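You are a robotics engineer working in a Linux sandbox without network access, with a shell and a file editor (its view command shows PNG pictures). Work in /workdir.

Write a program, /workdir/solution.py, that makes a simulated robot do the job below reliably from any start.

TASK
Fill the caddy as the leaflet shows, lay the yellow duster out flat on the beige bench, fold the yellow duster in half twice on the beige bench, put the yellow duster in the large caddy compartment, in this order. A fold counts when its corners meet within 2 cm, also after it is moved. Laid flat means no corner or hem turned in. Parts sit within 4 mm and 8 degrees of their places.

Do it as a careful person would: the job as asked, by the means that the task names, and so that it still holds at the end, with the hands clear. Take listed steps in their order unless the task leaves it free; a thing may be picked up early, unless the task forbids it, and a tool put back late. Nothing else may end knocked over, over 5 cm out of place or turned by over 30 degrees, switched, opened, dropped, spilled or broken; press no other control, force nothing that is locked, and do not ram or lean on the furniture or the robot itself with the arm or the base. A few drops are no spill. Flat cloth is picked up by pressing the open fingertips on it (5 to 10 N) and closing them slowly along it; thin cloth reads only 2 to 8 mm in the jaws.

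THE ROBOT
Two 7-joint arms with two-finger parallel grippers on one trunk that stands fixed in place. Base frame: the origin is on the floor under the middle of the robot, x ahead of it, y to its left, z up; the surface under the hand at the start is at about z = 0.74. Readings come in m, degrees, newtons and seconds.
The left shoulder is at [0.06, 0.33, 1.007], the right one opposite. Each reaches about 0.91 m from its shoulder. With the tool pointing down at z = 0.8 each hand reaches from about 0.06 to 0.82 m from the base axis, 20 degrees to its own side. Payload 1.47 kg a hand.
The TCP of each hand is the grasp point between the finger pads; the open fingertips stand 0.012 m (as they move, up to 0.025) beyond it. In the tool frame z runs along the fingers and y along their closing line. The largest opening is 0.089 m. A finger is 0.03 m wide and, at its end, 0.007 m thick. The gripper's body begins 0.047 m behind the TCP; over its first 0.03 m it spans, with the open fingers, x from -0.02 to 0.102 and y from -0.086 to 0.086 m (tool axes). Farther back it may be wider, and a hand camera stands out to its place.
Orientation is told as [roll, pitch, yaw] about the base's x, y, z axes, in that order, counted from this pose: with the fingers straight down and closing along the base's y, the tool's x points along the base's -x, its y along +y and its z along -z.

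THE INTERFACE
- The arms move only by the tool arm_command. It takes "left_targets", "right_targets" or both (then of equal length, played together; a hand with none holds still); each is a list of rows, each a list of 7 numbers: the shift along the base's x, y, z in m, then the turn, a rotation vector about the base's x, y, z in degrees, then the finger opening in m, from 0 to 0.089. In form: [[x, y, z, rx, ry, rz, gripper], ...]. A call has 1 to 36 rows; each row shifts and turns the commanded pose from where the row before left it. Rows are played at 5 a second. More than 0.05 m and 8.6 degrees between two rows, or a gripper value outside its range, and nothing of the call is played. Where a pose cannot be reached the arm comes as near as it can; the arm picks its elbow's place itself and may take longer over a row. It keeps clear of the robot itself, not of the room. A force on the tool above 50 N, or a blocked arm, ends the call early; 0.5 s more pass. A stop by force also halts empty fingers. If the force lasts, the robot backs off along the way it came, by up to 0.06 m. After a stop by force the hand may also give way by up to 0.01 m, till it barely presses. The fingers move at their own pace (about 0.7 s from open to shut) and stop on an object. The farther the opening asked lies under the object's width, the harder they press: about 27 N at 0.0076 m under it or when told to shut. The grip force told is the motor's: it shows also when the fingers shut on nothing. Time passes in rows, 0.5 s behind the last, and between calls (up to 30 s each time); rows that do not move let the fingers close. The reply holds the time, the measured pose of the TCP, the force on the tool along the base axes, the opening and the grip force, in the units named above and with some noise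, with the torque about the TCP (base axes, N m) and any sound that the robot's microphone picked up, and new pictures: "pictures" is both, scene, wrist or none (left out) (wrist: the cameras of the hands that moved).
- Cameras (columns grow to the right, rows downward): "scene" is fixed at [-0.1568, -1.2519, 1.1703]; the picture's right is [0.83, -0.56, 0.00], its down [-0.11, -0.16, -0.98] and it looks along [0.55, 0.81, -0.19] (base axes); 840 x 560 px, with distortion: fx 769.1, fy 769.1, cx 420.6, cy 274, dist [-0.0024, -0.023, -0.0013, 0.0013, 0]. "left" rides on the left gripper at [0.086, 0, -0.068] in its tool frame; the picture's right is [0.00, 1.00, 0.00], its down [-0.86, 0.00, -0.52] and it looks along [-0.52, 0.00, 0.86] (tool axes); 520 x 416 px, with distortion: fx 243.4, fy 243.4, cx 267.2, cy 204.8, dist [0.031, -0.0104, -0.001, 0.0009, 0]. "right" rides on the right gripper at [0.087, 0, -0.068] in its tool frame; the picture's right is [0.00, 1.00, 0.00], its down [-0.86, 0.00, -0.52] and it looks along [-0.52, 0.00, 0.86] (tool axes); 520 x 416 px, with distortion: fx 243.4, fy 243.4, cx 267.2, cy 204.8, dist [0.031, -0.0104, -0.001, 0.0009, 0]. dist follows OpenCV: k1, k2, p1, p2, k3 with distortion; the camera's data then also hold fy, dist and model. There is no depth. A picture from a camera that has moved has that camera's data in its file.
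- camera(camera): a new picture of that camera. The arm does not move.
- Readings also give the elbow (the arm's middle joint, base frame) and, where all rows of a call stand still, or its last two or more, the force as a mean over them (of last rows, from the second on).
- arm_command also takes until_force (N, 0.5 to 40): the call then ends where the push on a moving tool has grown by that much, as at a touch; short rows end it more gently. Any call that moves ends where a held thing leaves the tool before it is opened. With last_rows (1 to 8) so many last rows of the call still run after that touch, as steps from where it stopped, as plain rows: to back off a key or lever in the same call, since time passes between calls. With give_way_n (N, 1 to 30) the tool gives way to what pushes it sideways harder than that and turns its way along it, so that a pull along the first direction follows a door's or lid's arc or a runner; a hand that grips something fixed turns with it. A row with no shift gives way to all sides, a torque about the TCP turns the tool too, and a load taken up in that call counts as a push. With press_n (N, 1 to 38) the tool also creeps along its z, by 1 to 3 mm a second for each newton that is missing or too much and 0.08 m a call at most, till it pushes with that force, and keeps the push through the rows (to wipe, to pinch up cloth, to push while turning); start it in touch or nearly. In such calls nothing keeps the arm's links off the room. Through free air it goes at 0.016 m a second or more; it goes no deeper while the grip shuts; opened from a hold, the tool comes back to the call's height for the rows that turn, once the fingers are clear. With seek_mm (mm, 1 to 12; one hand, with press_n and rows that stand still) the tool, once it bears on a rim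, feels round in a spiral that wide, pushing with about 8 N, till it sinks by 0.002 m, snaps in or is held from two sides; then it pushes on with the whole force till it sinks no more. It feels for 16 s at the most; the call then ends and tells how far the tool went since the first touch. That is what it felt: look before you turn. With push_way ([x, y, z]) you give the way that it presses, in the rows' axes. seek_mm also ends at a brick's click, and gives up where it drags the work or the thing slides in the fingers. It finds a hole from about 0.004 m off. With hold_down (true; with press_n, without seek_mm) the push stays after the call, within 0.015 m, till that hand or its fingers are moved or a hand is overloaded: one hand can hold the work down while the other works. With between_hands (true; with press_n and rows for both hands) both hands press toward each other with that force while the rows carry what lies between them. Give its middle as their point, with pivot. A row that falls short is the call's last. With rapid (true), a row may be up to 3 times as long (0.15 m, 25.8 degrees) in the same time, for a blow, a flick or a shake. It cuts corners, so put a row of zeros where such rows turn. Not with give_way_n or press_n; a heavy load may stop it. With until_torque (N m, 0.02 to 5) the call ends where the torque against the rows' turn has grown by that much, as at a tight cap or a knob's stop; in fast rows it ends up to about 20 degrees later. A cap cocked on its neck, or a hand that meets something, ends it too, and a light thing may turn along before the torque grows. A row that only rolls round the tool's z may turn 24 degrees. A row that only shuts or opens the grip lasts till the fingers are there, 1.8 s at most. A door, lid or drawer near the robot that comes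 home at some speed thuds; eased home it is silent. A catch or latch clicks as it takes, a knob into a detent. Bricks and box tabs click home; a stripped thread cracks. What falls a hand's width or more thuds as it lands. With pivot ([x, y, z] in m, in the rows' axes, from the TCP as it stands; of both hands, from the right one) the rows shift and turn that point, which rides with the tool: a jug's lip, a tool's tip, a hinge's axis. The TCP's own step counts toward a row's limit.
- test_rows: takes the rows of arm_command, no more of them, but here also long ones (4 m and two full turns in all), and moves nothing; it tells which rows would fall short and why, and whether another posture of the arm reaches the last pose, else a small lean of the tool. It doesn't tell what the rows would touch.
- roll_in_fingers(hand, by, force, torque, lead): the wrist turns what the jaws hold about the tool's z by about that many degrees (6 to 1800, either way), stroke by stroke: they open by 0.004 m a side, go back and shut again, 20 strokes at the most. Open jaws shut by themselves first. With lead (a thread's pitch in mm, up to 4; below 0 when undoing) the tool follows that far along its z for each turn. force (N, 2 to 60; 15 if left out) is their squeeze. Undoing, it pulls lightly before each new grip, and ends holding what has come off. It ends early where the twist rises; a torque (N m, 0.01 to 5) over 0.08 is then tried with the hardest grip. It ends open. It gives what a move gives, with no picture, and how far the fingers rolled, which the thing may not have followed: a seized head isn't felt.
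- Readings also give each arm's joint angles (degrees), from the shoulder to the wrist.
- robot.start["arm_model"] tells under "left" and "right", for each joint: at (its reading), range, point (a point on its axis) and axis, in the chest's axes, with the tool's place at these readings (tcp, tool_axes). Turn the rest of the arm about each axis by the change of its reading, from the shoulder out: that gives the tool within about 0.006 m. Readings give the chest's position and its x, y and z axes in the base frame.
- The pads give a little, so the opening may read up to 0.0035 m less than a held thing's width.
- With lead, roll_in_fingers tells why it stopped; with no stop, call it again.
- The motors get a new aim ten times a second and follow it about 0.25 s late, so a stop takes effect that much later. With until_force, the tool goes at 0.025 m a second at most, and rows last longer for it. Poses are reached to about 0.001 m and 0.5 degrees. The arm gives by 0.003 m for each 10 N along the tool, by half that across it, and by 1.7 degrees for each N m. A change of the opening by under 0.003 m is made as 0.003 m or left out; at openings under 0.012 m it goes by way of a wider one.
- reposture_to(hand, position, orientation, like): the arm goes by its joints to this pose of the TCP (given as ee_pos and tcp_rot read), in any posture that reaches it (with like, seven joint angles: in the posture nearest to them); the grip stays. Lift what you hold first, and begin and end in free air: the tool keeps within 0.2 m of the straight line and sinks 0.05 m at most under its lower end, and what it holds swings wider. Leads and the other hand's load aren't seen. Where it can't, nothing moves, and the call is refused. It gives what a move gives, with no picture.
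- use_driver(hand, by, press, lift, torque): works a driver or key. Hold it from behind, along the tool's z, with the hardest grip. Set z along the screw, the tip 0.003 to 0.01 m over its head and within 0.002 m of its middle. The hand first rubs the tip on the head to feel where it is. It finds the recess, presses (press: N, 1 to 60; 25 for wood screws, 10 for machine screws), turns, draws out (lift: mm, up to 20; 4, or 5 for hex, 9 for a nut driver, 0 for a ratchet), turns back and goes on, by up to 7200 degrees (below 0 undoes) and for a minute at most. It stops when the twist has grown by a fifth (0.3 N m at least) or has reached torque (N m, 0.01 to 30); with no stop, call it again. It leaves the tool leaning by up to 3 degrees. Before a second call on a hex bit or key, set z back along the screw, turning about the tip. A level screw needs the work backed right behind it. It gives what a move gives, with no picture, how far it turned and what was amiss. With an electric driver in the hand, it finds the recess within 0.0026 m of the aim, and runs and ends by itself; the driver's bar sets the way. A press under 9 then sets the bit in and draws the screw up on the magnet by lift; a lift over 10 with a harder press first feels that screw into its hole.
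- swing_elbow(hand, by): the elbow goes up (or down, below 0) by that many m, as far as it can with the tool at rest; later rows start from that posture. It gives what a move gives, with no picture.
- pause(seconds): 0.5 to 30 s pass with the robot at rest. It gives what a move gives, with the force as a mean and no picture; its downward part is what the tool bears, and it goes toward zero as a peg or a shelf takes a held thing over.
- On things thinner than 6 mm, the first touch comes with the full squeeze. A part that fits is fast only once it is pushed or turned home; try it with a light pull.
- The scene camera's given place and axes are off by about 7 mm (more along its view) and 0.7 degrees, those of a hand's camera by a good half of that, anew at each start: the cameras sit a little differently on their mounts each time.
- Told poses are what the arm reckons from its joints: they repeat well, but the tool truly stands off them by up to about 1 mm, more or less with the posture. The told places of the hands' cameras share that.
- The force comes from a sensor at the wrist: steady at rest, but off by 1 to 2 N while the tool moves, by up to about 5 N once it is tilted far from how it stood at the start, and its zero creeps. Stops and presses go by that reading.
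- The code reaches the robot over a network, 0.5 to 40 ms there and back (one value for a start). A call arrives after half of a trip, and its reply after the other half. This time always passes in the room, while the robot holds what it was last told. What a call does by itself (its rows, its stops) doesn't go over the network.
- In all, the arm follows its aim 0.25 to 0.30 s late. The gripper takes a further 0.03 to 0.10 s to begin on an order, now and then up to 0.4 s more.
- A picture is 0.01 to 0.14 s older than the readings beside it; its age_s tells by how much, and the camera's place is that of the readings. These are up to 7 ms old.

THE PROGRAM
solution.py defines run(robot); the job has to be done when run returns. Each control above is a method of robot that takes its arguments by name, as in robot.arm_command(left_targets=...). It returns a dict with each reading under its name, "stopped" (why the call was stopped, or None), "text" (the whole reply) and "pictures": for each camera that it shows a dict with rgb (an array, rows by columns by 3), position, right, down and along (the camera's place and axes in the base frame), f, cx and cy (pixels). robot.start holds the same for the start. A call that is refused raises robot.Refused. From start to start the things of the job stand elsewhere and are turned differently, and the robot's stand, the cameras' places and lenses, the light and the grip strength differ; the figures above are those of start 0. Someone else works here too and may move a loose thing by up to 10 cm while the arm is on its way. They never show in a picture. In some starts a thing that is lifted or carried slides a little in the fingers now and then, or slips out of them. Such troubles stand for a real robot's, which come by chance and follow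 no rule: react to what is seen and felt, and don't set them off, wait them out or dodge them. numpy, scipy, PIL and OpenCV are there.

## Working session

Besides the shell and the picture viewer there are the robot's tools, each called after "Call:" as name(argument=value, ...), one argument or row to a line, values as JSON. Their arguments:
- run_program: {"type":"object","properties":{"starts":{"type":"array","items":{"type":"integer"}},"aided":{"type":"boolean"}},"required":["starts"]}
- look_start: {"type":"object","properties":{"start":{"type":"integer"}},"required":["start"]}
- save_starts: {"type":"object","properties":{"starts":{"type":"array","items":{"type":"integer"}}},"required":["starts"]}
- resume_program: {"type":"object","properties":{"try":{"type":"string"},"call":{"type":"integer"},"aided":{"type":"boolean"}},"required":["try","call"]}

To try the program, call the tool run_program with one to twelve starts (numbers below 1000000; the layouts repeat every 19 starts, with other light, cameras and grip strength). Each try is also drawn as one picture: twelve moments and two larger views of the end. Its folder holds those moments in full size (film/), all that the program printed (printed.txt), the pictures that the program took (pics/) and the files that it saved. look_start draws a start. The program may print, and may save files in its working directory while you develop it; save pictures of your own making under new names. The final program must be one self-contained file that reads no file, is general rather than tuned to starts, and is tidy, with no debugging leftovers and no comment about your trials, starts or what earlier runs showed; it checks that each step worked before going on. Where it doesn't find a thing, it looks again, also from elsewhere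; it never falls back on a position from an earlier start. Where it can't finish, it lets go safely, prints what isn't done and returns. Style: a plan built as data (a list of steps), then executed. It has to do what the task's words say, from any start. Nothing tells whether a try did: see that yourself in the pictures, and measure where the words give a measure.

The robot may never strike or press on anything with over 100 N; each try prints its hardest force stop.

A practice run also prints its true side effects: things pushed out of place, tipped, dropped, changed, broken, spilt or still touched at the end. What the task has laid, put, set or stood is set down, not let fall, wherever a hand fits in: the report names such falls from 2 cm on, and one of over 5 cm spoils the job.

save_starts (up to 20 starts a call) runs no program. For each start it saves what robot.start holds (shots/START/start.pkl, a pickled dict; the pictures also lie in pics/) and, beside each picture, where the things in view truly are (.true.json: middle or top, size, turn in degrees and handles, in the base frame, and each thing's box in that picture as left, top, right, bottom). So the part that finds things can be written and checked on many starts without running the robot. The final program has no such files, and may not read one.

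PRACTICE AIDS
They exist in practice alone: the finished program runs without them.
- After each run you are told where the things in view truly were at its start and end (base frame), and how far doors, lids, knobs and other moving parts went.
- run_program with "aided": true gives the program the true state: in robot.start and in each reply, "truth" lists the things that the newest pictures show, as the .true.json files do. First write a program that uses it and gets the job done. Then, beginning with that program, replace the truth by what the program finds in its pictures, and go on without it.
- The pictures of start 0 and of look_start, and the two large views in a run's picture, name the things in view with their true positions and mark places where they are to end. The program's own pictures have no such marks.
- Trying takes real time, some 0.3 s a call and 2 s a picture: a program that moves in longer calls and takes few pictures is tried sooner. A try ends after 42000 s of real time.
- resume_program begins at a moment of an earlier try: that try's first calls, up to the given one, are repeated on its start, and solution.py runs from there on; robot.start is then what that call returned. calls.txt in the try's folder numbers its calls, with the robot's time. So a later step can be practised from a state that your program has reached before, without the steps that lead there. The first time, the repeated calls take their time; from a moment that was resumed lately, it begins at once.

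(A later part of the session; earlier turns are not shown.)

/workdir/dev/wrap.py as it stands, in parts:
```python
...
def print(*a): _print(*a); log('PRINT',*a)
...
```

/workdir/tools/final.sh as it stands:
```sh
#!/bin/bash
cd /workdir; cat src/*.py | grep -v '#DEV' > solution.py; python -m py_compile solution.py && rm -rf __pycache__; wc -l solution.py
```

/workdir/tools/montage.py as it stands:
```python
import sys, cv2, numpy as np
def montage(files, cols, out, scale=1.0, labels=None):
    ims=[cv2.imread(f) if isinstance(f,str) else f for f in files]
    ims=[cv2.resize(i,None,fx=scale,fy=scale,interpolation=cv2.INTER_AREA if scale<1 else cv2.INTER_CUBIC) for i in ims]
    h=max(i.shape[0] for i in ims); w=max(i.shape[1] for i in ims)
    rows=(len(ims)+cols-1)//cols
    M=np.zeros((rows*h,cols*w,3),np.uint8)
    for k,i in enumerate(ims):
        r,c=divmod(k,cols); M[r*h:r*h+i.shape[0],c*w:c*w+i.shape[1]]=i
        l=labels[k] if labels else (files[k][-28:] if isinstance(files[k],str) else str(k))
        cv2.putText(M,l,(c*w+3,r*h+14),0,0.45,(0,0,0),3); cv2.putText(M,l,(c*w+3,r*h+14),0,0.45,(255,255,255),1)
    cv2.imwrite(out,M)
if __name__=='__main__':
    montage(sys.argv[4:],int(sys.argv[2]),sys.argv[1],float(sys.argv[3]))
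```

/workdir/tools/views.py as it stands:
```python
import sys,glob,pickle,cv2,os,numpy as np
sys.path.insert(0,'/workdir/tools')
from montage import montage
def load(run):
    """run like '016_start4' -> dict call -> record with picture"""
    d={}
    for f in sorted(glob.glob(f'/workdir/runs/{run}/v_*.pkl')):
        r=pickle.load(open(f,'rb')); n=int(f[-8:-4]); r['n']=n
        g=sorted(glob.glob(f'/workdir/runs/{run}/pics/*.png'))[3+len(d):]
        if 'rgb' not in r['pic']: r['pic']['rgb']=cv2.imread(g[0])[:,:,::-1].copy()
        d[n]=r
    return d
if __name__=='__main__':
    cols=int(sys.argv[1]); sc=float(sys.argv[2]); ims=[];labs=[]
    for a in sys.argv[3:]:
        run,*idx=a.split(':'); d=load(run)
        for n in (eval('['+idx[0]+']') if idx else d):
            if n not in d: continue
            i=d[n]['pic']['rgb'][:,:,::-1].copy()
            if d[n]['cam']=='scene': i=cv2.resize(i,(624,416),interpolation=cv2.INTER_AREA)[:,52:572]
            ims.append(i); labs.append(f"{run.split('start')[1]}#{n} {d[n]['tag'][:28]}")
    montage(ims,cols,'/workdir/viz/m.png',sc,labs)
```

Call:
run_program(
  starts=[521,522,523,524,525,526,527,528,529,530],
  aided=true,
)

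```text
start 521: the program ran to its end; ended at 295 s after 214 calls; force stops 0; side effects: none; picture: runs/090_start521/film.png
truly, at the start (base frame, m): caddy middle [0.72, 0.41, 0.765], turned -90.0 degrees; long divider middle [0.544, 0.41, 0.765], turned -90.0 degrees; short divider middle [0.579, 0.476, 0.765], turned -90.0 degrees; short divider middle [0.579, 0.344, 0.765], turned -90.0 degrees; glass spray bottle middle [0.494, 0.251, 0.816], turned 73.0 degrees; cream cleaner bottle middle [0.464, 0.323, 0.811], turned 174.0 degrees; pink sponge middle [0.468, 0.408, 0.77], turned -100.0 degrees; yellow duster middle [0.698, 0.001, 0.756], its own corners [[0.752, 0.066, 0.741], [0.795, -0.027, 0.741], [0.556, -0.037, 0.741], [0.717, 0.089, 0.741]], 32% lying open; beige bench top [0.73, -0.28, 0.74], turned -90.0 degrees; large caddy compartment top [0.72, 0.464, 0.743], turned -90.0 degrees
truly, at the end (base frame, m): caddy middle [0.72, 0.41, 0.765], turned -90.0 degrees; long divider middle [0.721, 0.364, 0.766], turned -180.0 degrees; short divider middle [0.686, 0.31, 0.766], turned 90.0 degrees; short divider middle [0.755, 0.31, 0.766], turned 90.0 degrees; glass spray bottle middle [0.494, 0.251, 0.816], turned 73.0 degrees; cream cleaner bottle middle [0.721, 0.311, 0.815], turned -90.0 degrees; pink sponge middle [0.653, 0.309, 0.774], turned -90.0 degrees; yellow duster middle [0.698, 0.001, 0.756], its own corners [[0.752, 0.066, 0.741], [0.795, -0.027, 0.741], [0.556, -0.037, 0.741], [0.717, 0.089, 0.741]], 32% lying open; beige bench top [0.73, -0.28, 0.74], turned -90.0 degrees
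Could not put the glass spray in its place: the left hand cannot reach [0.71 0.59 1.  ].
UNDONE ['put the glass spray in its place', 'check the filled caddy', 'lay the duster out flat', 'fold the duster in half', 'fold the duster in half again', 'put the duster in the large compartment', 'check the caddy once more']

start 522: the program ran to its end; ended at 556 s after 378 calls; force stops 0; side effects: none; picture: runs/090_start522/film.png
truly, at the start (base frame, m): caddy middle [0.562, 0.346, 0.765], turned -89.0 degrees; long divider middle [0.394, 0.36, 0.765], turned -90.0 degrees; short divider middle [0.429, 0.426, 0.765], turned -90.0 degrees; short divider middle [0.429, 0.294, 0.765], turned -90.0 degrees; glass spray bottle middle [0.318, 0.144, 0.816], turned 154.0 degrees; cream cleaner bottle middle [0.401, 0.561, 0.811], turned 145.0 degrees; pink sponge middle [0.344, 0.295, 0.77], turned -81.0 degrees; yellow duster middle [0.504, -0.068, 0.756], its own corners [[0.578, -0.021, 0.741], [0.619, -0.115, 0.741], [0.399, -0.081, 0.741], [0.487, 0.032, 0.741]], 36% lying open; beige bench top [0.58, -0.33, 0.74], turned -90.0 degrees; large caddy compartment top [0.561, 0.4, 0.743], turned -89.0 degrees; leaflet middle [0.784, 0.344, 0.873], turned -91.0 degrees
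truly, at the end (base frame, m): caddy middle [0.565, 0.261, 0.765], turned -88.0 degrees; long divider middle [0.567, 0.215, 0.766], turned -178.0 degrees; short divider middle [0.538, 0.093, 0.762], turned 167.0 degrees; short divider middle [0.603, 0.162, 0.766], turned -88.0 degrees; glass spray bottle middle [0.318, 0.144, 0.816], turned 154.0 degrees; cream cleaner bottle middle [0.401, 0.561, 0.811], turned 145.0 degrees; pink sponge middle [0.344, 0.295, 0.77], turned -81.0 degrees; yellow duster middle [0.504, -0.068, 0.756], its own corners [[0.578, -0.021, 0.741], [0.619, -0.115, 0.741], [0.399, -0.081, 0.741], [0.487, 0.032, 0.741]], 36% lying open; beige bench top [0.58, -0.33, 0.74], turned -90.0 degrees; large caddy compartment top [0.563, 0.315, 0.743], turned -88.0 degrees
Looking again: the near short divider is not in the hand.
SHOVED (562.3,348.1,1.00) (565.0,261.0,2.00)
Looking again: the near short divider is not where it was.
Could not put the near short divider in its place: the near short divider lies where it cannot be taken.
UNDONE ['put the near short divider in its place', 'put the sponge in its place', 'put the cream cleaner in its place', 'put the glass spray in its place', 'check the filled caddy', 'lay the duster out flat', 'fold the duster in half', 'fold the duster in half again', 'put the duster in the large compartment', 'check the caddy once more']

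start 523: the program ran to its end; ended at 178 s after 133 calls; force stops 0; side effects: none; picture: runs/090_start523/film.png
truly, at the start (base frame, m): caddy middle [0.712, 0.426, 0.765], turned -92.0 degrees; long divider middle [0.544, 0.41, 0.765], turned -90.0 degrees; short divider middle [0.579, 0.476, 0.765], turned -90.0 degrees; short divider middle [0.579, 0.344, 0.765], turned -90.0 degrees; glass spray bottle middle [0.473, 0.32, 0.816], turned 35.0 degrees; cream cleaner bottle middle [0.522, 0.608, 0.811], turned 111.0 degrees; pink sponge middle [0.476, 0.415, 0.77], turned -88.0 degrees; yellow duster middle [0.682, -0.03, 0.755], its own corners [[0.761, 0.038, 0.741], [0.803, -0.065, 0.741], [0.58, -0.041, 0.741], [0.642, 0.094, 0.741]], 40% lying open; beige bench top [0.73, -0.28, 0.74], turned -90.0 degrees; large caddy compartment top [0.714, 0.48, 0.743], turned -92.0 degrees
truly, at the end (base frame, m): caddy middle [0.712, 0.427, 0.765], turned -92.0 degrees; long divider middle [0.711, 0.381, 0.766], turned 178.0 degrees; short divider middle [0.675, 0.327, 0.766], turned -92.0 degrees; short divider middle [0.743, 0.324, 0.766], turned -92.0 degrees; glass spray bottle middle [0.473, 0.32, 0.816], turned 35.0 degrees; cream cleaner bottle middle [0.522, 0.608, 0.811], turned 111.0 degrees; pink sponge middle [0.476, 0.415, 0.77], turned -88.0 degrees; yellow duster middle [0.682, -0.03, 0.755], its own corners [[0.761, 0.038, 0.741], [0.803, -0.065, 0.741], [0.58, -0.041, 0.741], [0.642, 0.094, 0.741]], 40% lying open; beige bench top [0.73, -0.28, 0.74], turned -90.0 degrees; large caddy compartment top [0.714, 0.481, 0.743], turned -92.0 degrees
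Could not put the sponge in its place: the left hand cannot reach [0.73 0.6  1.  ].
UNDONE ['put the sponge in its place', 'put the cream cleaner in its place', 'put the glass spray in its place', 'check the filled caddy', 'lay the duster out flat', 'fold the duster in half', 'fold the duster in half again', 'put the duster in the large compartment', 'check the caddy once more']

start 524: the program ran to its end; ended at 1029 s after 635 calls; force stops 0; side effects: none; picture: runs/090_start524/film.png
truly, at the start (base frame, m): caddy middle [0.62, 0.41, 0.765], turned -90.0 degrees; long divider middle [0.444, 0.41, 0.765], turned -90.0 degrees; short divider middle [0.479, 0.476, 0.765], turned -90.0 degrees; short divider middle [0.479, 0.344, 0.765], turned -90.0 degrees; glass spray bottle middle [0.387, 0.31, 0.816], turned -43.0 degrees; cream cleaner bottle middle [0.448, 0.591, 0.811], turned 69.0 degrees; pink sponge middle [0.396, 0.421, 0.77], turned -100.0 degrees; yellow duster middle [0.525, -0.057, 0.757], its own corners [[0.58, 0.013, 0.742], [0.641, -0.051, 0.743], [0.409, -0.121, 0.741], [0.492, 0.028, 0.752]], 37% lying open; beige bench top [0.63, -0.28, 0.74], turned -90.0 degrees; large caddy compartment top [0.62, 0.464, 0.743], turned -90.0 degrees
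truly, at the end (base frame, m): caddy middle [0.623, 0.494, 0.765], turned -89.0 degrees; long divider middle [0.624, 0.448, 0.766], turned -178.0 degrees; short divider middle [0.592, 0.392, 0.766], turned 91.0 degrees; short divider middle [0.659, 0.394, 0.766], turned -89.0 degrees; glass spray bottle middle [0.694, 0.395, 0.82], turned -90.0 degrees; cream cleaner bottle middle [0.625, 0.393, 0.815], turned -89.0 degrees; pink sponge middle [0.557, 0.391, 0.774], turned -88.0 degrees; yellow duster middle [0.624, 0.555, 0.748], its own corners [[0.546, 0.622, 0.75], [0.548, 0.613, 0.756], [0.544, 0.617, 0.745], [0.548, 0.614, 0.747]], 27% lying open; beige bench top [0.63, -0.28, 0.74], turned -90.0 degrees; large caddy compartment top [0.622, 0.548, 0.743], turned -89.0 degrees
SHOVED (620.0,410.5,0.13) (622.0,499.0,1.00)
FOOLED glass spray [-28. -52.   0.]
Looking again: the glass spray is not where it was.
FOOLED cloth 4 [-81. -56.   0.]
UNDONE []

start 525: the program ran to its end; ended at 752 s after 497 calls; force stops 0; side effects: none; picture: runs/090_start525/film.png
truly, at the start (base frame, m): caddy middle [0.67, 0.36, 0.765], turned -90.0 degrees; long divider middle [0.494, 0.36, 0.765], turned -90.0 degrees; short divider middle [0.529, 0.426, 0.765], turned -90.0 degrees; short divider middle [0.529, 0.294, 0.765], turned -90.0 degrees; glass spray bottle middle [0.592, 0.572, 0.816], turned -27.0 degrees; cream cleaner bottle middle [0.42, 0.539, 0.811], turned -168.0 degrees; pink sponge middle [0.424, 0.184, 0.77], turned -71.0 degrees; yellow duster middle [0.63, -0.079, 0.755], its own corners [[0.724, -0.023, 0.741], [0.755, -0.11, 0.741], [0.509, -0.161, 0.741], [0.584, 0.029, 0.741]], 39% lying open; beige bench top [0.68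, -0.33, 0.74], turned -90.0 degrees; large caddy compartment top [0.67, 0.414, 0.743], turned -90.0 degrees
truly, at the end (base frame, m): caddy middle [0.672, 0.439, 0.765], turned -89.0 degrees; long divider middle [0.674, 0.393, 0.766], turned -179.0 degrees; short divider middle [0.641, 0.338, 0.766], turned 91.0 degrees; short divider middle [0.708, 0.339, 0.766], turned -89.0 degrees; glass spray bottle middle [0.742, 0.34, 0.82], turned -90.0 degrees; cream cleaner bottle middle [0.674, 0.339, 0.815], turned -87.0 degrees; pink sponge middle [0.607, 0.338, 0.774], turned -89.0 degrees; yellow duster middle [0.673, 0.495, 0.748], its own corners [[0.601, 0.569, 0.746], [0.607, 0.568, 0.748], [0.604, 0.565, 0.75], [0.6, 0.564, 0.745]], 26% lying open; beige bench top [0.68, -0.33, 0.74], turned -90.0 degrees; large caddy compartment top [0.671, 0.493, 0.743], turned -89.0 degrees
SHOVED (670.5,359.9,0.26) (672.0,439.0,1.00)
FOOLED cream cleaner [39.  3.  0.]
Looking again: the cream cleaner is not where it was.
UNDONE []

start 526: the program ran to its end; ended at 1265 s after 753 calls; force stops 0; side effects: none; picture: runs/090_start526/film.png
truly, at the start (base frame, m): caddy middle [0.57, 0.46, 0.765], turned -90.0 degrees; long divider middle [0.394, 0.46, 0.765], turned -90.0 degrees; short divider middle [0.429, 0.526, 0.765], turned -90.0 degrees; short divider middle [0.429, 0.394, 0.765], turned -90.0 degrees; glass spray bottle middle [0.332, 0.344, 0.816], turned 164.0 degrees; cream cleaner bottle middle [0.338, 0.617, 0.811], turned -140.0 degrees; pink sponge middle [0.333, 0.425, 0.77], turned 161.0 degrees; yellow duster middle [0.463, 0.045, 0.755], its own corners [[0.538, 0.106, 0.746], [0.581, 0.005, 0.741], [0.338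, 0.015, 0.741], [0.434, 0.155, 0.741]], 39% lying open; beige bench top [0.58, -0.23, 0.74], turned -90.0 degrees; large caddy compartment top [0.57, 0.514, 0.743], turned -90.0 degrees; leaflet middle [0.79, 0.447, 0.873], turned -90.0 degrees
truly, at the end (base frame, m): caddy middle [0.568, 0.537, 0.765], turned -91.0 degrees; long divider middle [0.568, 0.491, 0.766], turned 179.0 degrees; short divider middle [0.533, 0.437, 0.766], turned -91.0 degrees; short divider middle [0.601, 0.436, 0.766], turned -91.0 degrees; glass spray bottle middle [0.634, 0.434, 0.82], turned -88.0 degrees; cream cleaner bottle middle [0.566, 0.435, 0.815], turned -91.0 degrees; pink sponge middle [0.499, 0.437, 0.774], turned -91.0 degrees; yellow duster middle [0.574, 0.594, 0.748], its own corners [[0.501, 0.665, 0.745], [0.5, 0.666, 0.747], [0.506, 0.668, 0.75], [0.505, 0.656, 0.758]], 27% lying open; beige bench top [0.58, -0.23, 0.74], turned -90.0 degrees; large caddy compartment top [0.569, 0.591, 0.743], turned -91.0 degrees
SHOVED (570.1,458.8,-0.02) (568.0,536.0,-1.00)
FOOLED cream cleaner [-12.  68.   0.]
Looking again: the cream cleaner is not where it was.
FOOLED cloth 2 [  3. -84.   0.]
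Could not put the duster in the large compartment: the duster's corners do not meet.
UNDONE []

start 527: the program ran to its end; ended at 868 s after 570 calls; force stops 0; side effects: none; picture: runs/090_start527/film.png
truly, at the start (base frame, m): caddy middle [0.52, 0.46, 0.765], turned -90.0 degrees; long divider middle [0.344, 0.46, 0.765], turned -90.0 degrees; short divider middle [0.379, 0.526, 0.765], turned -90.0 degrees; short divider middle [0.379, 0.394, 0.765], turned -90.0 degrees; glass spray bottle middle [0.273, 0.223, 0.816], turned -165.0 degrees; cream cleaner bottle middle [0.338, 0.665, 0.811], turned -159.0 degrees; pink sponge middle [0.282, 0.423, 0.77], turned 104.0 degrees; yellow duster middle [0.482, 0.011, 0.755], its own corners [[0.55, 0.06, 0.743], [0.588, -0.023, 0.741], [0.362, -0.095, 0.744], [0.442, 0.159, 0.741]], 44% lying open; beige bench top [0.53, -0.23, 0.74], turned -90.0 degrees; large caddy compartment top [0.52, 0.514, 0.743], turned -90.0 degrees
truly, at the end (base frame, m): caddy middle [0.521, 0.396, 0.765], turned -90.0 degrees; long divider middle [0.521, 0.351, 0.766], turned 180.0 degrees; short divider middle [0.486, 0.296, 0.766], turned 90.0 degrees; short divider middle [0.555, 0.296, 0.766], turned 90.0 degrees; glass spray bottle middle [0.59, 0.297, 0.82], turned -90.0 degrees; cream cleaner bottle middle [0.52, 0.297, 0.815], turned -90.0 degrees; pink sponge middle [0.453, 0.299, 0.774], turned -90.0 degrees; yellow duster middle [0.522, 0.453, 0.747], its own corners [[0.454, 0.524, 0.751], [0.455, 0.527, 0.75], [0.454, 0.526, 0.748], [0.452, 0.521, 0.745]], 27% lying open; beige bench top [0.53, -0.23, 0.74], turned -90.0 degrees; large caddy compartment top [0.521, 0.45, 0.743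], turned -90.0 degrees; leaflet middle [0.734, 0.46, 0.873], turned -90.0 degrees
SHOVED (520.4,460.4,0.04) (520.0,395.0,0.00)
FOOLED cream cleaner [-14.  14.   0.]
Looking again: the fingers do not get down round the cream cleaner.
FOOLED cloth 6 [-43.  83.   0.]
UNDONE []

start 528: the program ran to its end; ended at 791 s after 495 calls; force stops 0; side effects: none; picture: runs/090_start528/film.png
truly, at the start (base frame, m): caddy middle [0.62, 0.41, 0.765], turned -90.0 degrees; long divider middle [0.444, 0.41, 0.765], turned -90.0 degrees; short divider middle [0.479, 0.476, 0.765], turned -90.0 degrees; short divider middle [0.479, 0.344, 0.765], turned -90.0 degrees; glass spray bottle middle [0.393, 0.277, 0.816], turned 11.0 degrees; cream cleaner bottle middle [0.452, 0.6, 0.811], turned 1.0 degrees; pink sponge middle [0.375, 0.454, 0.77], turned 114.0 degrees; yellow duster middle [0.498, -0.036, 0.755], its own corners [[0.552, 0.03, 0.745], [0.612, -0.047, 0.741], [0.406, -0.166, 0.741], [0.433, 0.079, 0.741]], 38% lying open; beige bench top [0.63, -0.28, 0.74], turned -90.0 degrees; large caddy compartment top [0.62, 0.464, 0.743], turned -90.0 degrees
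truly, at the end (base frame, m): caddy middle [0.622, 0.312, 0.765], turned -89.0 degrees; long divider middle [0.622, 0.266, 0.766], turned -179.0 degrees; short divider middle [0.589, 0.211, 0.766], turned -89.0 degrees; short divider middle [0.657, 0.212, 0.766], turned 91.0 degrees; glass spray bottle middle [0.691, 0.213, 0.82], turned -93.0 degrees; cream cleaner bottle middle [0.623, 0.214, 0.815], turned -89.0 degrees; pink sponge middle [0.556, 0.213, 0.774], turned -89.0 degrees; yellow duster middle [0.623, 0.372, 0.748], its own corners [[0.544, 0.437, 0.745], [0.55, 0.43, 0.749], [0.548, 0.439, 0.747], [0.546, 0.433, 0.747]], 27% lying open; beige bench top [0.63, -0.28, 0.74], turned -90.0 degrees; large caddy compartment top [0.621, 0.366, 0.743], turned -89.0 degrees
FOOLED glass spray [-16.   0.   0.]
FOOLED cloth 5 [-8. 73.  0.]
SHOVED (620.2,411.2,0.47) (622.0,312.0,1.00)
UNDONE []

start 529: the program ran to its end; ended at 1218 s after 795 calls; force stops 0; side effects: none; picture: runs/090_start529/film.png
truly, at the start (base frame, m): caddy middle [0.52, 0.51, 0.765], turned -90.0 degrees; long divider middle [0.344, 0.51, 0.765], turned -90.0 degrees; short divider middle [0.379, 0.576, 0.765], turned -90.0 degrees; short divider middle [0.379, 0.444, 0.765], turned -90.0 degrees; glass spray bottle middle [0.271, 0.252, 0.816], turned 86.0 degrees; cream cleaner bottle middle [0.278, 0.668, 0.811], turned -139.0 degrees; pink sponge middle [0.374, 0.703, 0.77], turned 97.0 degrees; yellow duster middle [0.469, 0.072, 0.756], its own corners [[0.544, 0.152, 0.741], [0.591, 0.053, 0.741], [0.354, 0.055, 0.743], [0.44, 0.182, 0.741]], 38% lying open; beige bench top [0.53, -0.18, 0.74], turned -90.0 degrees; large caddy compartment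 top [0.52, 0.564, 0.743], turned -90.0 degrees
truly, at the end (base frame, m): caddy middle [0.519, 0.437, 0.765], turned -90.0 degrees; long divider middle [0.518, 0.391, 0.766], turned 180.0 degrees; short divider middle [0.484, 0.336, 0.766], turned -90.0 degrees; short divider middle [0.551, 0.335, 0.766], turned -90.0 degrees; glass spray bottle middle [0.585, 0.336, 0.82], turned -93.0 degrees; cream cleaner bottle middle [0.518, 0.337, 0.815], turned -92.0 degrees; pink sponge middle [0.45, 0.336, 0.774], turned -90.0 degrees; yellow duster middle [0.518, 0.495, 0.748], its own corners [[0.439, 0.562, 0.745], [0.446, 0.553, 0.753], [0.445, 0.562, 0.749], [0.44, 0.56, 0.749]], 26% lying open; beige bench top [0.53, -0.18, 0.74], turned -90.0 degrees; large caddy compartment top [0.519, 0.491, 0.743], turned -90.0 degrees; folded blue t-shirt middle [0.38, -0.86, 0.771], turned -89.0 degrees; folded blue t-shirt middle [0.39, -0.856, 0.75], turned -91.0 degrees; leaflet middle [0.734, 0.51, 0.873], turned -90.0 degrees
SHOVED (519.7,509.1,0.03) (519.0,438.0,0.00)
FOOLED sponge [-20. -86.   0.]
Looking again: the sponge is not where it was.
FOOLED cloth 3 [-63.  26.   0.]
UNDONE []

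start 530: the program ran to its end; ended at 522 s after 386 calls; force stops 0; side effects: none; picture: runs/090_start530/film.png
truly, at the start (base frame, m): caddy middle [0.513, 0.381, 0.765], turned -91.0 degrees; long divider middle [0.344, 0.36, 0.765], turned -90.0 degrees; short divider middle [0.379, 0.426, 0.765], turned -90.0 degrees; short divider middle [0.379, 0.294, 0.765], turned -90.0 degrees; glass spray bottle middle [0.29, 0.2, 0.816], turned 93.0 degrees; cream cleaner bottle middle [0.281, 0.456, 0.811], turned 11.0 degrees; pink sponge middle [0.293, 0.306, 0.77], turned -90.0 degrees; yellow duster middle [0.421, -0.046, 0.754], its own corners [[0.487, 0.004, 0.741], [0.531, -0.066, 0.748], [0.316, -0.07, 0.741], [0.348, 0.083, 0.741]], 41% lying open; beige bench top [0.53, -0.33, 0.74], turned -90.0 degrees; large caddy compartment top [0.514, 0.435, 0.743], turned -91.0 degrees; leaflet middle [0.736, 0.365, 0.873], turned -90.0 degrees
truly, at the end (base frame, m): caddy middle [0.511, 0.448, 0.765], turned -91.0 degrees; long divider middle [0.51, 0.402, 0.766], turned 179.0 degrees; short divider middle [0.475, 0.348, 0.766], turned 89.0 degrees; short divider middle [0.543, 0.346, 0.766], turned -91.0 degrees; glass spray bottle middle [0.585, 0.336, 0.82], turned -92.0 degrees; cream cleaner bottle middle [0.509, 0.348, 0.815], turned -91.0 degrees; pink sponge middle [0.441, 0.349, 0.774], turned -92.0 degrees; yellow duster middle [0.421, -0.046, 0.754], its own corners [[0.487, 0.004, 0.741], [0.531, -0.066, 0.748], [0.316, -0.07, 0.741], [0.348, 0.083, 0.741]], 41% lying open; beige bench top [0.53, -0.33, 0.74], turned -90.0 degrees; large caddy compartment top [0.512, 0.502, 0.743], turned -91.0 degrees; leaflet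 middle [0.736, 0.365, 0.873], turned -90.0 degrees
FOOLED sponge [16. 33.  0.]
Looking again: the sponge is not where it was.
Looking again: the glass spray does not stand where it was put.
SHOVED (512.5,381.1,-0.93) (511.0,448.0,-1.00)
Looking again: the glass spray is not where it was.
Could not put the glass spray in its place: the caddy does not stand where it can be seen.
UNDONE ['put the glass spray in its place', 'check the filled caddy', 'lay the duster out flat', 'fold the duster in half', 'fold the duster in half again', 'put the duster in the large compartment', 'check the caddy once more']
```

```bash
cd /workdir; tools/final.sh; python tools/sum.py 090 | sed 's/{[^}]*}//g'
```

```text
2450 solution.py
521 fit 1.6mm 0.0°   295
522 fit 0.9mm 0.0° SLIP      556
523 fit 1.1mm 0.0°   178
524 fit 1.5mm 1.0°    @568 .. 0/2/0/11 0/7/12/0  H7 w2.8 Q12 w4.3 S12 (s4 154 r55)  1029
525 fit 1.1mm 2.0°    @438 . 0/0/0/11 H6 w2.7 Q7 w4.5 S9 (s4 152 r219)  752
526 fit 1.7mm 3.0°    @459 . 0/0/0/7  H30 w2.7 Q32 w4.4 S41 (s13 161 r287)  @780 . F ... 0/0/0/6 H4 w2.7 Q15 w4.4 S16 (s4 155 r80)  1266
527 fit 3.3mm 0.0°    @475 .. 0/0/0/4 H7 w2.8 Q9  w4.6 S8 (s3 154 r15)  868
528 fit 2.5mm 4.0°  @339 . 0/3/1/27 0/0/15/0 H15 w2.8  Q12  w4.8 S10 (s4 152 r53)  791
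529 fit 1.9mm 3.0°    @825 .. 0/0/6/0  H6 w2.9 Q13 w4.7 S14 (s6 152 r0)  1218
530 fit 1.3mm 0.0°        522
```

```bash
cd /workdir; awk '/STEP lay/{f=1} f' runs/090_start526/log.txt | grep -vE "travel<|wait<|rise<" | cut -c1-200 | awk 'NR<=75' | grep -vE "^  #[0-9]+ [0-9]+s"; echo; grep -nE "PRINT|SITS|follow glass|INHAND glass|caddy |STUDY" runs/090_start530/log.txt | tail -32 | cut -c1-160
```

```text
STEP lay the duster out flat
  #336 camera left look_from<see<see2
  #339 camera left look_from<see<see2
  #342 camera left look_from<see<see2
  #345 camera left look_from<see<see2
SEE 0.36 0.0272 [233. 105. 214. 199.] curl 22 blunt 27.8 ruf 7362 open 0.39 top 0.799 gaps [110, 243, 170, 115, 220, 210] at [0.473 0.07 ] z [5, 0, 0, 0]
CURL [3, 0, 0, 22] ([5, 0, 0, 0], 0.39)
PAIR 0.016 0.137 62 (0, 0) c3:39 c2:8
  #348 camera left unmoved<pinch<open_out
PINCH [0.0032, 0.0021] [array([ 1.6, -0.6, -1.9]), array([ 0.8,  2.2, -1.1])]
STRETCH 0.1837
  #362 camera left look_from<see<see2
  #365 camera left look_from<see<see2
  #368 camera left look_from<see<see2
  #371 camera left look_from<see<see2
SEE 1.01 0.0055 [305. 299. 293. 305.] curl 7 blunt 6.7 ruf 0 open 0.99 top 0.752 gaps [303, 304, 289, 297, 428, 415] at [0.498 0.004] z [0, 0, 0, 7]
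CURL [7, 0, 0, 0] ([7, 0, 0, 0], 0.99)
STEP fold the duster in half
HALVE 0 0 (0, 0) {'left': (0.508,0.135,-95), 'right': (0.484,-0.128,85)} {'left': (0.525,0.132,-90), 'right': (0.525,-0.132,90)}
  #374 camera left unmoved<pinch<halve
PINCH [0.0023, 0.0036] [array([ 1.3, -1.1, -0.6]), array([ 1.9,  0.8, -0.9])]
  #385 camera left look_from<see<see2
  #388 camera left look_from<see<see2
  #391 camera left look_from<see<see2
  #394 camera left look_from<see<see2
SEE 0.52 0.0131 [153. 313. 147. 312.] curl 19 blunt 14.4 ruf 377 open 0.52 top 0.761 gaps [303, 16, 297, 30, 319, 281] at [0.398 0.012] z [0, 2, 0, 0]
CURL [19, 1, 0, 6] ([0, 0, 0, 0], 0.52)
PRINT FOOLED cloth 2 [  3. -84.   0.]
  #395 camera scene peek<halve<execute
PEEK halved open 0.52 top 0.761 gaps [303, 16, 297, 30, 319, 281] [[24, 160, 0], [-14, -142, 2], [-12, -158, 0], [1, 139, 0]]
STEP fold the duster in half again
SIDE (462.9,-235.8,87.87) 0.3122 -0.1826
SLIDE (468.7,-79.8,87.87) (411.4,20.0,0.00) 177.87167238966327
  #398 camera left unmoved<hover<slide
  #403 camera left look_from<see<see2
  #406 camera left look_from<see<see2
  #409 camera left look_from<see<see2
  #412 camera left look_from<see<see2
SEE 0.519 0.0133 [153. 313. 147. 311.] curl 18 blunt 14.7 ruf 378 open 0.52 top 0.761 gaps [303, 16, 297, 30, 319, 281] at [0.398 0.012] z [0, 2, 0, 0]
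CURL [18, -5, -1, 8] ([0, 0, 0, 0], 0.52)
SIDE (459.7,-151.7,87.88) 0.3117 -0.1794
SLIDE (465.4,4.4,87.88) (411.4,20.0,0.00) 177.8812486789213
  #415 camera left unmoved<hover<slide
  #425 camera left look_from<see<see2
  #428 camera left look_from<see<see2
  #431 camera left look_from<see<see2
  #434 camera left look_from<see<see2
SEE 0.525 0.0139 [313. 148. 312. 153.] curl 10 blunt 15.0 ruf 570 open 0.52 top 0.757 gaps [304, 15, 297, 30, 318, 282] at [0.415 0.09 ] z [0, 2, -1, 0]
CURL [-2, -4, 3, 10] ([0, -1, -1, 0], 0.52)
SIDE (256.6,17.4,1.10) 0.3125 0.0236
  #435 camera scene peek<take_side<quarter
PEEK edge open 0.52 top 0.757 gaps [304, 15, 297, 30, 318, 282] [[160, -14, 0], [-143, 4, 2], [-158, 2, -1], [140, 7, 0]]
  #438 camera left unmoved<hover<take_side

339:caddy 3 1.0
342:SITS cream cleaner (1.9,3.8,0.98) true (1.7,4.3,1.00)
368:caddy 3 1.0
371:SITS cream cleaner (0.1,0.2,-0.03) true (-0.3,0.3,0.00)
376:follow glass spray 1 0.75 (289.4,200.3,0.00) (0.6,-0.3,-177.00)
377:follow glass spray 1 0.75 (289.4,200.3,0.00) (0.6,-0.3,-177.00)
381:follow glass spray 1 0.91 (289.7,200.5,-177.00) (-0.3,0.5,0.00)
382:follow glass spray 2 0.83 (289.6,200.2,-177.00) (-0.4,0.2,0.00)
387:follow glass spray 1 0.91 (289.6,200.4,-178.00) (-0.4,0.4,1.00)
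390:follow glass spray 1 0.85 (289.6,200.6,-178.00) (-0.4,0.7,1.00)
391:follow glass spray 3 0.84 (289.5,200.3,-178.00) (-0.5,0.4,1.00)
397:INHAND glass spray gripped [ 0.5 -0.9  0.5] yaw 1 tilt 0 w 0.0255 28.1 
402:INHAND glass spray lifted [ 0.1 -0.8  0. ] yaw 1 tilt 0 w 0.0255 27.7 
406:caddy 1 0.82
411:INHAND glass spray down [0.5 0.4 0.8] yaw 0 tilt 0 w 0.0255 27.7 
424:caddy 3 0.99
425:follow glass spray 3 0.11 (578.1,280.3,-0.95,z3) (10.1,-10.2,-0.05)
426:PRINT Looking again: the glass spray does not stand where it was put.
446:caddy 6 0.9
465:caddy 11 0.89
467:STUDY glass spray at [0.588 0.27  0.821] err [ 0.  -0.2  1.1] tilt 1/0
468:follow glass spray 11 0.55 (587.9,269.6,168.33,z3) (-0.1,-0.4,-169.33)
472:follow glass spray 1 0.58 (586.8,270.0,168.33,z3) (-1.2,-0.2,-169.33)
473:follow glass spray 1 0.58 (586.7,270.0,168.33,z3) (-1.2,-0.2,-169.33)
477:follow glass spray 1 0.4 (587.6,270.6,-117.00,z3) (0.3,0.6,116.00)
478:follow glass spray 2 0.49 (587.5,270.0,-117.00,z3) (-0.2,0.5,116.00)
488:PRINT SHOVED (512.5,381.1,-0.93) (511.0,448.0,-1.00)
493:follow glass spray 1 0.0 (587.5,270.0,1.00,z3) (-1.3,66.0,-3.00)
494:PRINT Looking again: the glass spray is not where it was.
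514:caddy 6 0.57
515:PRINT Could not put the glass spray in its place: the caddy does not stand where it can be seen.
518:PRINT UNDONE ['put the glass spray in its place', 'check the filled caddy', 'lay the duster out flat', 'fold the duster in half', 'fold the duster in half a
```

```bash
cd /workdir; cat src/30_things.py
```

```text
# ---------------------------------------------------------------- rigid things

TEAL, PINK, BLUE = vec(-1, 0.8, 0.2), vec(0.5, -1, 0.5), vec(-0.2, -0.8, 1)
BRIGHT = vec(0.5, 0.0, 0.5)
DIVIDER_TOP, RACK_TOP = CADDY_FLOOR + 0.044, BENCH + 0.014


@dataclass(eq=False)
class Shape:
    """How a thing looks and what room it takes, in its own frame: x to its back, z as on the bench."""
    colour: np.ndarray
    outline: np.ndarray
    loops: np.ndarray
    white: Callable = None
    round: bool = False

    def __post_init__(self):
        self.body = self.loops.reshape(-1, 3)
        self.foot, self.top = self.body[:, 2].min(), self.body[:, 2].max()
        self.middle = UP * (self.foot + self.top) / 2
        self.least_support = 0.3 if self.round else 0.65

    def skin(self):
        """The middles of small patches all over the surface, and their outward normals as long as their areas."""
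        foot, top = ([loop * (scale, scale, 1) for scale in (0.0, 0.4, 0.7)] for loop in self.loops[[0, -1]])
        loops = np.array([*foot, *self.loops, *top[::-1]])
        ahead = np.roll(loops, -1, 1)
        middles = (loops[:-1] + loops[1:] + ahead[:-1] + ahead[1:]) / 4
        return middles.reshape(-1, 3), np.cross(ahead[:-1] - loops[1:], ahead[1:] - loops[:-1]).reshape(-1, 3) / 2


def walls(half_x, half_y, foot, top, step=0.008):
    """Loops of points round an upright box, from its foot to its top."""
    corners = np.array([(1, 1), (-1, 1), (-1, -1), (1, -1), (1, 1)]) * (half_x, half_y)
    loop = np.concatenate([np.linspace(start, end, math.ceil(norm(end - start) / step), endpoint=False)
                           for start, end in zip(corners, corners[1:])])
    return np.array([[at(point, z) for point in loop] for z in np.linspace(foot, top, int((top - foot) / step) + 2)])


def divider(length):
    return Shape(BRIGHT, box((-0.0015, 0.0015), (-length / 2, length / 2), [DIVIDER_TOP]),
                 walls(0.0015, length / 2, CADDY_FLOOR, DIVIDER_TOP), lambda x, z: z > 0)


def bottle(colour, outline, white, *profile):
    heights = np.linspace(0, profile[-1][1], 20)
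    radii = np.interp(heights, *np.transpose(profile)[::-1])
    return Shape(colour, outline, rings(*zip(radii, heights), count=16).reshape(20, 16, 3), white, round=True)


CADDY = Shape(TEAL, box(*np.outer(CADDY_HALF, (-1, 1)), (BENCH, CADDY_RIM)),
              walls(*CADDY_HALF, BENCH, CADDY_RIM, 0.012))
LONG_DIVIDER, SHORT_DIVIDER = divider(0.199), divider(0.097)
SPONGE = Shape(PINK, box((-0.015, 0.008), (-0.042, 0.042), [BENCH + 0.06]), walls(0.015, 0.042, BENCH, BENCH + 0.06),
               lambda x, z: x > 0.008)
CREAM = bottle(PINK, rings((0.014, 0.1155), (0.014, 0.1355)), lambda x, z: z < BENCH + 0.113,
               (0.025, 0.083), (0.014, 0.113), (0.014, 0.134), (0.004, 0.142))
SPRAY = bottle(BLUE, rings((0.023, 0.002), (0.023, 0.1), (0.013, 0.117)), lambda x, z: z > BENCH + 0.115,
               (0.023, 0.098), (0.0135, 0.115), (0.0135, 0.134), (0.008, 0.136), (0.008, 0.152))
RIBS = np.concatenate([box((-0.039, -0.029, 0.029, 0.039), (-0.145, -0.056, -0.05), BENCH + vec(0.012, 0.024)),
                       box((-0.095, 0.095), (-0.051, -0.041), BENCH + vec(0.012, 0.024, 0.035, 0.046))])
RACK_PLACES = (Pose(-0.0175, 0, 0), Pose(0.0175, -0.066, 0), Pose(0.0175, 0.066, 0))
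RACK_BODY = grid((0, 0), (0.035, 0.125), 0.005, RACK_TOP)[::2, ::2].reshape(-1, 3)
RACK_FROM_EDGE, RACK_FROM_END = 0.1315, 0.265
LEAFLET = np.array([(0.27 + 0.7 * height, y, BENCH + height)
                    for height in np.arange(0, 0.27, 0.015) for y in np.arange(-0.24, 0.241, 0.015)])


def level_map(views, image_of, points):
    """The mean over the views of an image's values at the points, and how many views show each point."""
    total, count = np.zeros(points.shape[:-1]), np.zeros(points.shape[:-1])
    for view in views:
        pixels = view.project(points)
        shown = view.shows(pixels)
        total += shown * view.sample(image_of(view), pixels)
        count += shown
    return total / np.maximum(count, 1), count


def best_match(evidence, points, inside, reach, halo, yaws):
    """The pose at which a pattern covers most evidence and its halo least, with a score of up to 1."""
    step = points[1, 0, 0] - points[0, 0, 0]
    spots, best = grid((0, 0), (reach + halo,) * 2, step, 0.0), (-1.0, None)
    for yaw in yaws:
        local = Pose(0, 0, yaw).local(spots)
        pattern = inside(local[..., 0], local[..., 1])
        around = ~pattern & (ndimage.distance_transform_edt(~pattern) * step <= halo)
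        kernel = pattern / pattern.sum() - 0.7 * around / around.sum()
        score = cv2.filter2D(evidence.astype(np.float32), -1, kernel, borderType=cv2.BORDER_CONSTANT)
        index = np.unravel_index(np.argmax(score), score.shape)
        best = max(best, (float(score[index]), Pose(*points[index][:2], yaw)), key=lambda match: match[0])
    return best


def search(shape, views, centre, half):
    """The rough pose of a coloured thing: where the views agree on its colour at the height of its widest part."""
    z, step, inside, reach, yaws = {
        CADDY: (CADDY_RIM, 0.004, lambda x, y: (abs(x) < CADDY_HALF[0]) & (abs(y) < CADDY_HALF[1]), 0.19,
                range(-40, 41, 2)),
        SPONGE: (SPONGE.top, 0.002, lambda x, y: (abs(x + 0.0035) < 0.0115) & (abs(y) < 0.042), 0.046,
                 range(-90, 90, 5)),
        CREAM: (BENCH + 0.13, 0.002, lambda x, y: np.hypot(x, y) < 0.014, 0.016, [0]),
        SPRAY: (BENCH + 0.098, 0.002, lambda x, y: np.hypot(x, y) < 0.023, 0.025, [0]),
    }[shape]
    points = grid(centre, half, step, z)
    mean, count = level_map(views, lambda view: view.share(shape.colour), points)
    evidence = (1.5 * mean ** 2 - 0.5) * np.minimum(count / min(len(views), 2), 1)
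    score, pose = best_match(evidence, points, inside, reach, 0.012, yaws)
    return pose if score > 0.25 else None


def search_rack(views, centre, half):
    """The rough pose of the rack, by the bright top edges of its three dividers."""
    points = grid(centre, half, 0.0015, DIVIDER_TOP)
    mean, _ = level_map(views, lambda view: np.log(view.smooth @ BRIGHT + 10), points)
    ridge = np.clip(mean - np.maximum(np.roll(mean, 3, 0), np.roll(mean, -3, 0)), 0, 0.3) / 0.3

    def inside(x, y):
        return np.any([(abs(x - place.x) < 0.0015) & (abs(y - place.y) < length / 2)
                       for place, length in zip(RACK_PLACES, (0.199, 0.097, 0.097))], 0)

    score, pose = best_match(ridge, points, inside, 0.12, 0.005, np.arange(-6, 6.1, 1.0))
    return pose if score > 0.12 else None


def find_edges(view, shape, pose, reach):
    """Along the shape's outline: its points, the nearest edges of its colour, their normals, and the points tried."""
    seen = pose.world(shape.outline) - view.eye
    hull = shape.outline[cv2.convexHull(np.float32(seen[:, :2] / -seen[:, 2:]), returnPoints=False)[:, 0]]
    points, along = [], []
    for start, end in zip(hull, np.roll(hull, -1, 0)):
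        count = max(round(norm(end - start) / 0.003), 1)
        points += [start + (end - start) * (k + 0.5) / count for k in range(count)]
        along += [(end - start) / norm(end - start)] * count
    points = np.array(points)
    pixels = view.project(pose.world(points))
    tangents = view.project(pose.world(points + np.array(along) * 0.001)) - pixels
    tangents /= np.linalg.norm(tangents, axis=1, keepdims=True) + 1e-9
    normals = tangents[:, ::-1] * (-1, 1)
    offsets = np.arange(-reach - 2.5, reach + 2.6, 0.5)
    strips = (pixels[:, None, None] + normals[:, None, None] * offsets[:, None, None]
              + tangents[:, None, None] * np.arange(-1.0, 1.1)[:, None])
    tried = view.shows(strips).all((1, 2))
    colours = view.sample(view.rgb, strips).mean(2)
    drop = -ndimage.gaussian_filter1d(colours @ shape.colour, 1.5, axis=1, order=1)[:, 5:-5]
    index, height = peak(drop)
    found = tried & (height > 0.017 * (colours.mean((1, 2)) + 20)) & (index > 0.5) & (index < drop.shape[1] - 1.5)
    edges = pixels + normals * (offsets[5] + index / 2)[:, None]
    return points[found], edges[found], normals[found], int(tried.sum())


def fit_outline(shape, views, pose, reach=8, slack=None):
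    """Refines a pose on the edges in the views and tells which share of the outline bears it out.

    With `slack` (m, degrees) the views' camera mount is refined too, by about that much."""
    start = views[0].mount.copy()
    spread = np.repeat(slack, 3) if slack else np.ones(0)
    state = np.concatenate([[pose.x, pose.y, pose.yaw, 0.0], np.zeros(len(spread))])
    guess, unit = state.copy(), np.concatenate([[0.001, 0.001, 0.5, 0.2], spread])
    doubt = np.concatenate([[0.02, 0.02, 0.01 if shape.round else 10.0, 0.3], spread])

    def misses(values):
        mount, tried = start + values[4:] if slack else start, Pose(*values[:3], pose.lift)
        return np.concatenate([((view.project(tried.world(points), mount) - edges) * normals).sum(1) + values[3]
                               for view, (points, edges, normals, _) in zip(views, found)])

    def cost(values):
        return np.concatenate([misses(values) * weights, (values - guess) / doubt])

    for its_reach in (reach, (reach + 2) / 2, 2, 2):
        found = [find_edges(view, shape, Pose(*state[:3], pose.lift), its_reach) for view in views]
        if sum(len(points) for points, *_ in found) < 8:
            return pose, 0.0
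        for width in (its_reach, its_reach / 2, its_reach / 4):
            weights = 1 / np.sqrt(1 + (misses(state) / width) ** 2)
            state = least_squares(cost, state, x_scale=unit, max_nfev=6).x
        if slack:
            views[0].mount[:] = start + state[4:]
    support = (np.abs(misses(state)) < 1.2).sum() / sum(tried for *_, tried in found)
    return Pose(*state[:3], pose.lift), float(support)


def white_side_back(views, pose):
    """The sponge's pose, turned half round if its white layer lies on the other side of the pink."""
    turned = pose.then(Pose(-0.007, 0, 180))
    strip = box((0.0105, 0.0125), np.linspace(-0.035, 0.035, 15), [SPONGE.top])
    return max(pose, turned, key=lambda one: level_map(views, lambda view: view.rgb.min(2), one.world(strip))[0].mean())


def label_yaw(shape, views, pose):
    """The bottle's yaw by the side edges of its label, which is at the front, and how well they show."""
    half, colour = (60, -BLUE + vec(0.5, -0.5, 0)) if shape is SPRAY else (53, PINK)
    steps = np.arange(1.0, 25.0, 1.5)
    angles = np.outer((-1, 1), (half,))[:, None] + np.outer((1, -1), steps)[:, None] * vec(1, -1)[:, None]
    out = -np.stack([np.cos(np.radians(angles)), np.sin(np.radians(angles)), 0 * angles], -1)
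    radius = 0.023 if shape is SPRAY else (abs(out / (0.023, 0.025, 1)) ** 3.2).sum(-1, keepdims=True) ** (-1 / 3.2)
    surface = (out * radius)[..., None, :] + UP * (BENCH + np.linspace(0.052, 0.074, 6))[:, None]
    yaws = np.arange(-180.0, 180.0)
    turns = turn(np.outer(yaws, UP))
    points, normals = (np.einsum("yij,...j->y...i", turns, own) for own in (surface, out))
    points += pose.centre
    scores, weights = np.zeros(360), np.zeros(360)
    for view in views:
        pixels, sight = view.project(points), view.eye - points[..., 0, :]
        distance = np.linalg.norm(sight, axis=-1)
        facing = (sight * normals).sum(-1) / distance
        weight = np.clip(facing - 0.15, 0, 0.4) * view.shows(pixels).all(-1) * np.minimum(0.3 / distance, 1)
        weight = weight.min(2) * np.exp(-steps / 10)
        tint = view.sample(view.smooth @ colour / (view.light + 12), pixels).mean(-1)
        scores += ((tint[:, :, 0] - tint[:, :, 1]) * weight).sum((1, 2))
        weights += weight.sum((1, 2))
    best = int(np.argmax(scores))
    return yaws[best], scores[best]
```

```bash
cd /workdir; sed -n 404,423p runs/090_start530/log.txt | cut -c1-250; cat > tools/trk.py <<'E'
"""trk.py RUN_startN name first last"""
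import glob,pickle,sys
run,name,a,b=sys.argv[1:5]; last=None
for f in sorted(glob.glob(f'/workdir/runs/{run}/v_*.pkl')):
    n=int(f[-8:-4])
    if int(a)<=n<=int(b):
        r=pickle.load(open(f,'rb'))
        for t in r['truth'] or []:
            s=(t['centre'],t['yaw'],t.get('tilt')) if name in t['name'] and 'centre' in t else None
            if s and s!=last: print(n,r['tag'][:40],*s); last=s
E
python tools/trk.py 090_start530 spray 290 386; grep -h "SITS \(glass\|cream\)" runs/08[479]*/log.txt runs/090*/log.txt | sed 's/.*true (//;s/)//' | awk -F, '{d=sqrt($1*$1+$2*$2); if(d>3.5) printf "%s  ",$0}'
```

```text
  #296 392s/374 sight_caddy<put<fit l:[0.578 0.2799 0.9844] [ -0.1  -0.1 -120.9] F[-0.3 0.2 -2.2] T[-0.02 -0.03 -0.01] w0.0255 j[8, 9, -3, 103, 1, 68, 64]
  #297 camera left sight_caddy<put<fit
caddy 1 0.82
  #298 394s/376 sink<put<fit l:[0.5781 0.2798 0.9532] [ -0.1  -0.1 -120.9] F[ 0.2 -0.2 -2.5] T[0.02 0.04 0. ] w0.0255 j[8, 10, -3, 106, 1, 63, 64]
  #299 396s/377 lower<sink<put l:[0.5782 0.2799 0.9528] [ -0.1  -0.1 -120.9] F[-0.6 0.1 -2.3] T[-0.01 -0.07 -0.01] w0.0255 j[8, 10, -3, 106, 1, 63, 64]
  #300 401s/382 lower<sink<put l:[0.5776 0.2799 0.8866] [ -0.1  -0.2 -120.9] F[-0.3 -0.2 -2.4] T[ 0.02 -0.03 0. ] w0.0255 j[8, 15, -3, 112, 1, 53, 64] stopped in row 24 (left hand): the force on the tool changed by as much as was asked; the commanded
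  #301 camera left tin<release<put
INHAND glass spray down [0.5 0.4 0.8] yaw 0 tilt 0 w 0.0255 27.7 
  #302 402s/384 grip<release<put l:[0.5777 0.2798 0.8867] [ -0.1  -0.2 -120.9] F[ 0.  0. -0.6] T[-0.02 -0.03 -0.01] w0.038 j[8, 15, -3, 112, 1, 53, 64]
  #303 403s/385 release<put<fit l:[0.5777 0.2803 0.9267] [  0.1  0. -120.9] F[-0.4 0.2 -1.3] T[-0.04 -0.05 0. ] w0.038 j[8, 12, -3, 110, 1, 59, 64]
  #304 404s/386 release<put<fit l:[0.5779 0.2799 1.0043] [  0.  -0.1 -121. ] F[-0.3 0.4 -0.4] T[-0.07 -0.05 0. ] w0.0887 j[8, 8, -3, 100, 1, 71, 64]
  #305 408s/389 travel<look_from<look_at l:[0.5347 0.2057 0.9782] [ 0.1 0. 60. ] F[ 0. -0.3 -0.5] T[0.05 0.01 0. ] w0.0887 j[6, 4, 9, 111, -1, 66, -105]
  #306 409s/389 wait<look_from<look_at l:[0.5347 0.2058 0.978 ] [ 0.1 0. 60.1] F[ 0.1 0.1 -0.4] T[-0.01 0.03 -0.01] w0.0887 j[6, 4, 9, 111, -1, 66, -105]
  #307 camera left look_from<look_at<close_ups
  #308 412s/392 travel<look_from<look_at l:[0.6636 0.2717 0.9777] [ 0.1  0.1 174.5] F[-0.8 0.3 -0.5] T[-0.05 -0.12 -0.01] w0.0887 j[6, 27, 0, 79, 0, 74, 0]
  #309 413s/393 wait<look_from<look_at l:[0.6633 0.2717 0.9777] [ 0.1  0.1 174.4] F[-0.7 0.1 -0.6] T[-0.02 -0.11 -0.01] w0.0887 j[6, 27, 0, 79, 0, 74, 0]
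  #310 camera left look_from<look_at<close_ups
  #311 416s/395 travel<look_from<look_at l:[0.5344 0.3546 0.9775] [ 0.1  0. -60. ] F[-0.3 0.2 -0.6] T[-0.04 -0.03 -0.01] w0.0887 j[2, 1, -5, 114, 0, 65, 117]
  #312 417s/396 wait<look_from<look_at l:[0.5347 0.3544 0.9775] [ 0.1  0. -60.1] F[-0.3 0.1 -0.5] T[-0.02 -0.04 -0.01] w0.0887 j[2, 1, -5, 114, 0, 65, 117]
  #313 camera left look_from<look_at<close_ups
291 tin<close_on<take [0.29, 0.2, 0.816] 93.0 0
294 tin<fit<execute [0.29, 0.2, 0.966] 93.0 0
297 sight_caddy<put<fit [0.579, 0.28, 0.918] -91.0 0
301 tin<release<put [0.578, 0.28, 0.82] -91.0 0
307 look_from<look_at<close_ups [0.588, 0.27, 0.82] -91.0 0
362 shove<choose2<fit [0.585, 0.336, 0.82] -92.0 0
-3.8,0.3,2.00  0.8,17.1,-4.00  2.0,-3.5,2.00  -6.3,0.1,1.00  -4.8,-0.7,-2.00  -3.8,1.3,-2.00  -7.8,0.3,-3.00  -2.7,5.3,3.00  -6.6,-0.8,2.00  3.2,2.3,1.00  -6.5,0.2,4.00  -3.0,14.3,-5.00  1.7,4.3,1.00  
```

```bash
cd /workdir; grep -E "#3(7[3-9]|8[0-3]) " runs/090_start526/log.txt | sed 's/j\[[^]]*\]//g;s/T\[[^]]*\]//g' | cut -c1-270; python tools/views.py 4 0.75 090_start526:362,374,385,388,391,394,425,438,448,451,454,457
```

```text
  #373 549s/559 travel<pinch<halve r:[ 0.4842 -0.128  0.9538] [ 0. -0.2 84.9] F[-0.1 0.3 0. ]  w0.0601 
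  #374 camera left unmoved<pinch<halve
  #375 552s/561 pinch<halve<execute l:[0.5081 0.135 0.7669] [ -0.1  0. -95.2] F[ 0.1 -0.5 0.4]  w0.05  r:[ 0.4838 -0.1281 0.7668] [ 0.1 -0.1 84.9] F[0. 0.2 0.7]  w0.05 
  #376 559s/587 pinch<halve<execute l:[0.5097 0.1338 0.7665] [ 0.2  0. -95.2] F[ 0.7 -0.8 6.7]  w0.0023  r:[ 0.4862 -0.1272 0.7662] [-0.4 -0.3 84.9] F[0. 0.8 6.9]  w0.0036 
  #377 566s/616 halve<execute l:[0.403 0.1329 0.8296] [ 0.2  0. -90.1] F[ 0.3 -0.4 0.2]  w0.0023  r:[ 0.4007 -0.1328 0.8301] [ 0.4 0.5 89.8] F[-0.1 0.  0.2]  w0.0023 
  #378 569s/625 halve<execute l:[0.5261 0.1317 0.7677] [ 0.2  0. -90. ] F[-0.9 -0.7 5.2]  w0.0023  r:[ 0.5234 -0.1321 0.7678] [ 0.4 0.4 89.8] F[-1.2 0.7 5.2]  w0.0023 
  #379 572s/635 release<halve<execute l:[0.5244 0.1324 0.8251] [ 0.2  0. -90.1] F[ 0.3 -0.3 0.1]  w0.0195  r:[ 0.522 -0.1329 0.8247] [ 0.5 0.5 89.8] F[0. 0.2 0.4]  w0.0195 
  #380 573s/636 rise<see<see2 l:[0.525 0.1326 0.9499] [ 0.2  0. -90.1] F[ 0.1 -0.2 0.3]  w0.0195 
  #381 575s/637 rise<park<see r:[ 0.5227 -0.1327 0.9512] [ 0.4 0.4 89.8] F[0.2 0.2 0. ]  w0.0195 
  #382 579s/640 travel<park<see r:[ 0.3895 -0.53  1.0572] [ 0.  0.1 180. ] F[0.1 0.1 0. ]  w0.0195 
  #383 580s/641 travel<look_from<see l:[ 0.3509 -0.0002 1.0369] [ 0.  31.2 179.8] F[ 0.2 -0.5 0.3]  w0.0195 
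```

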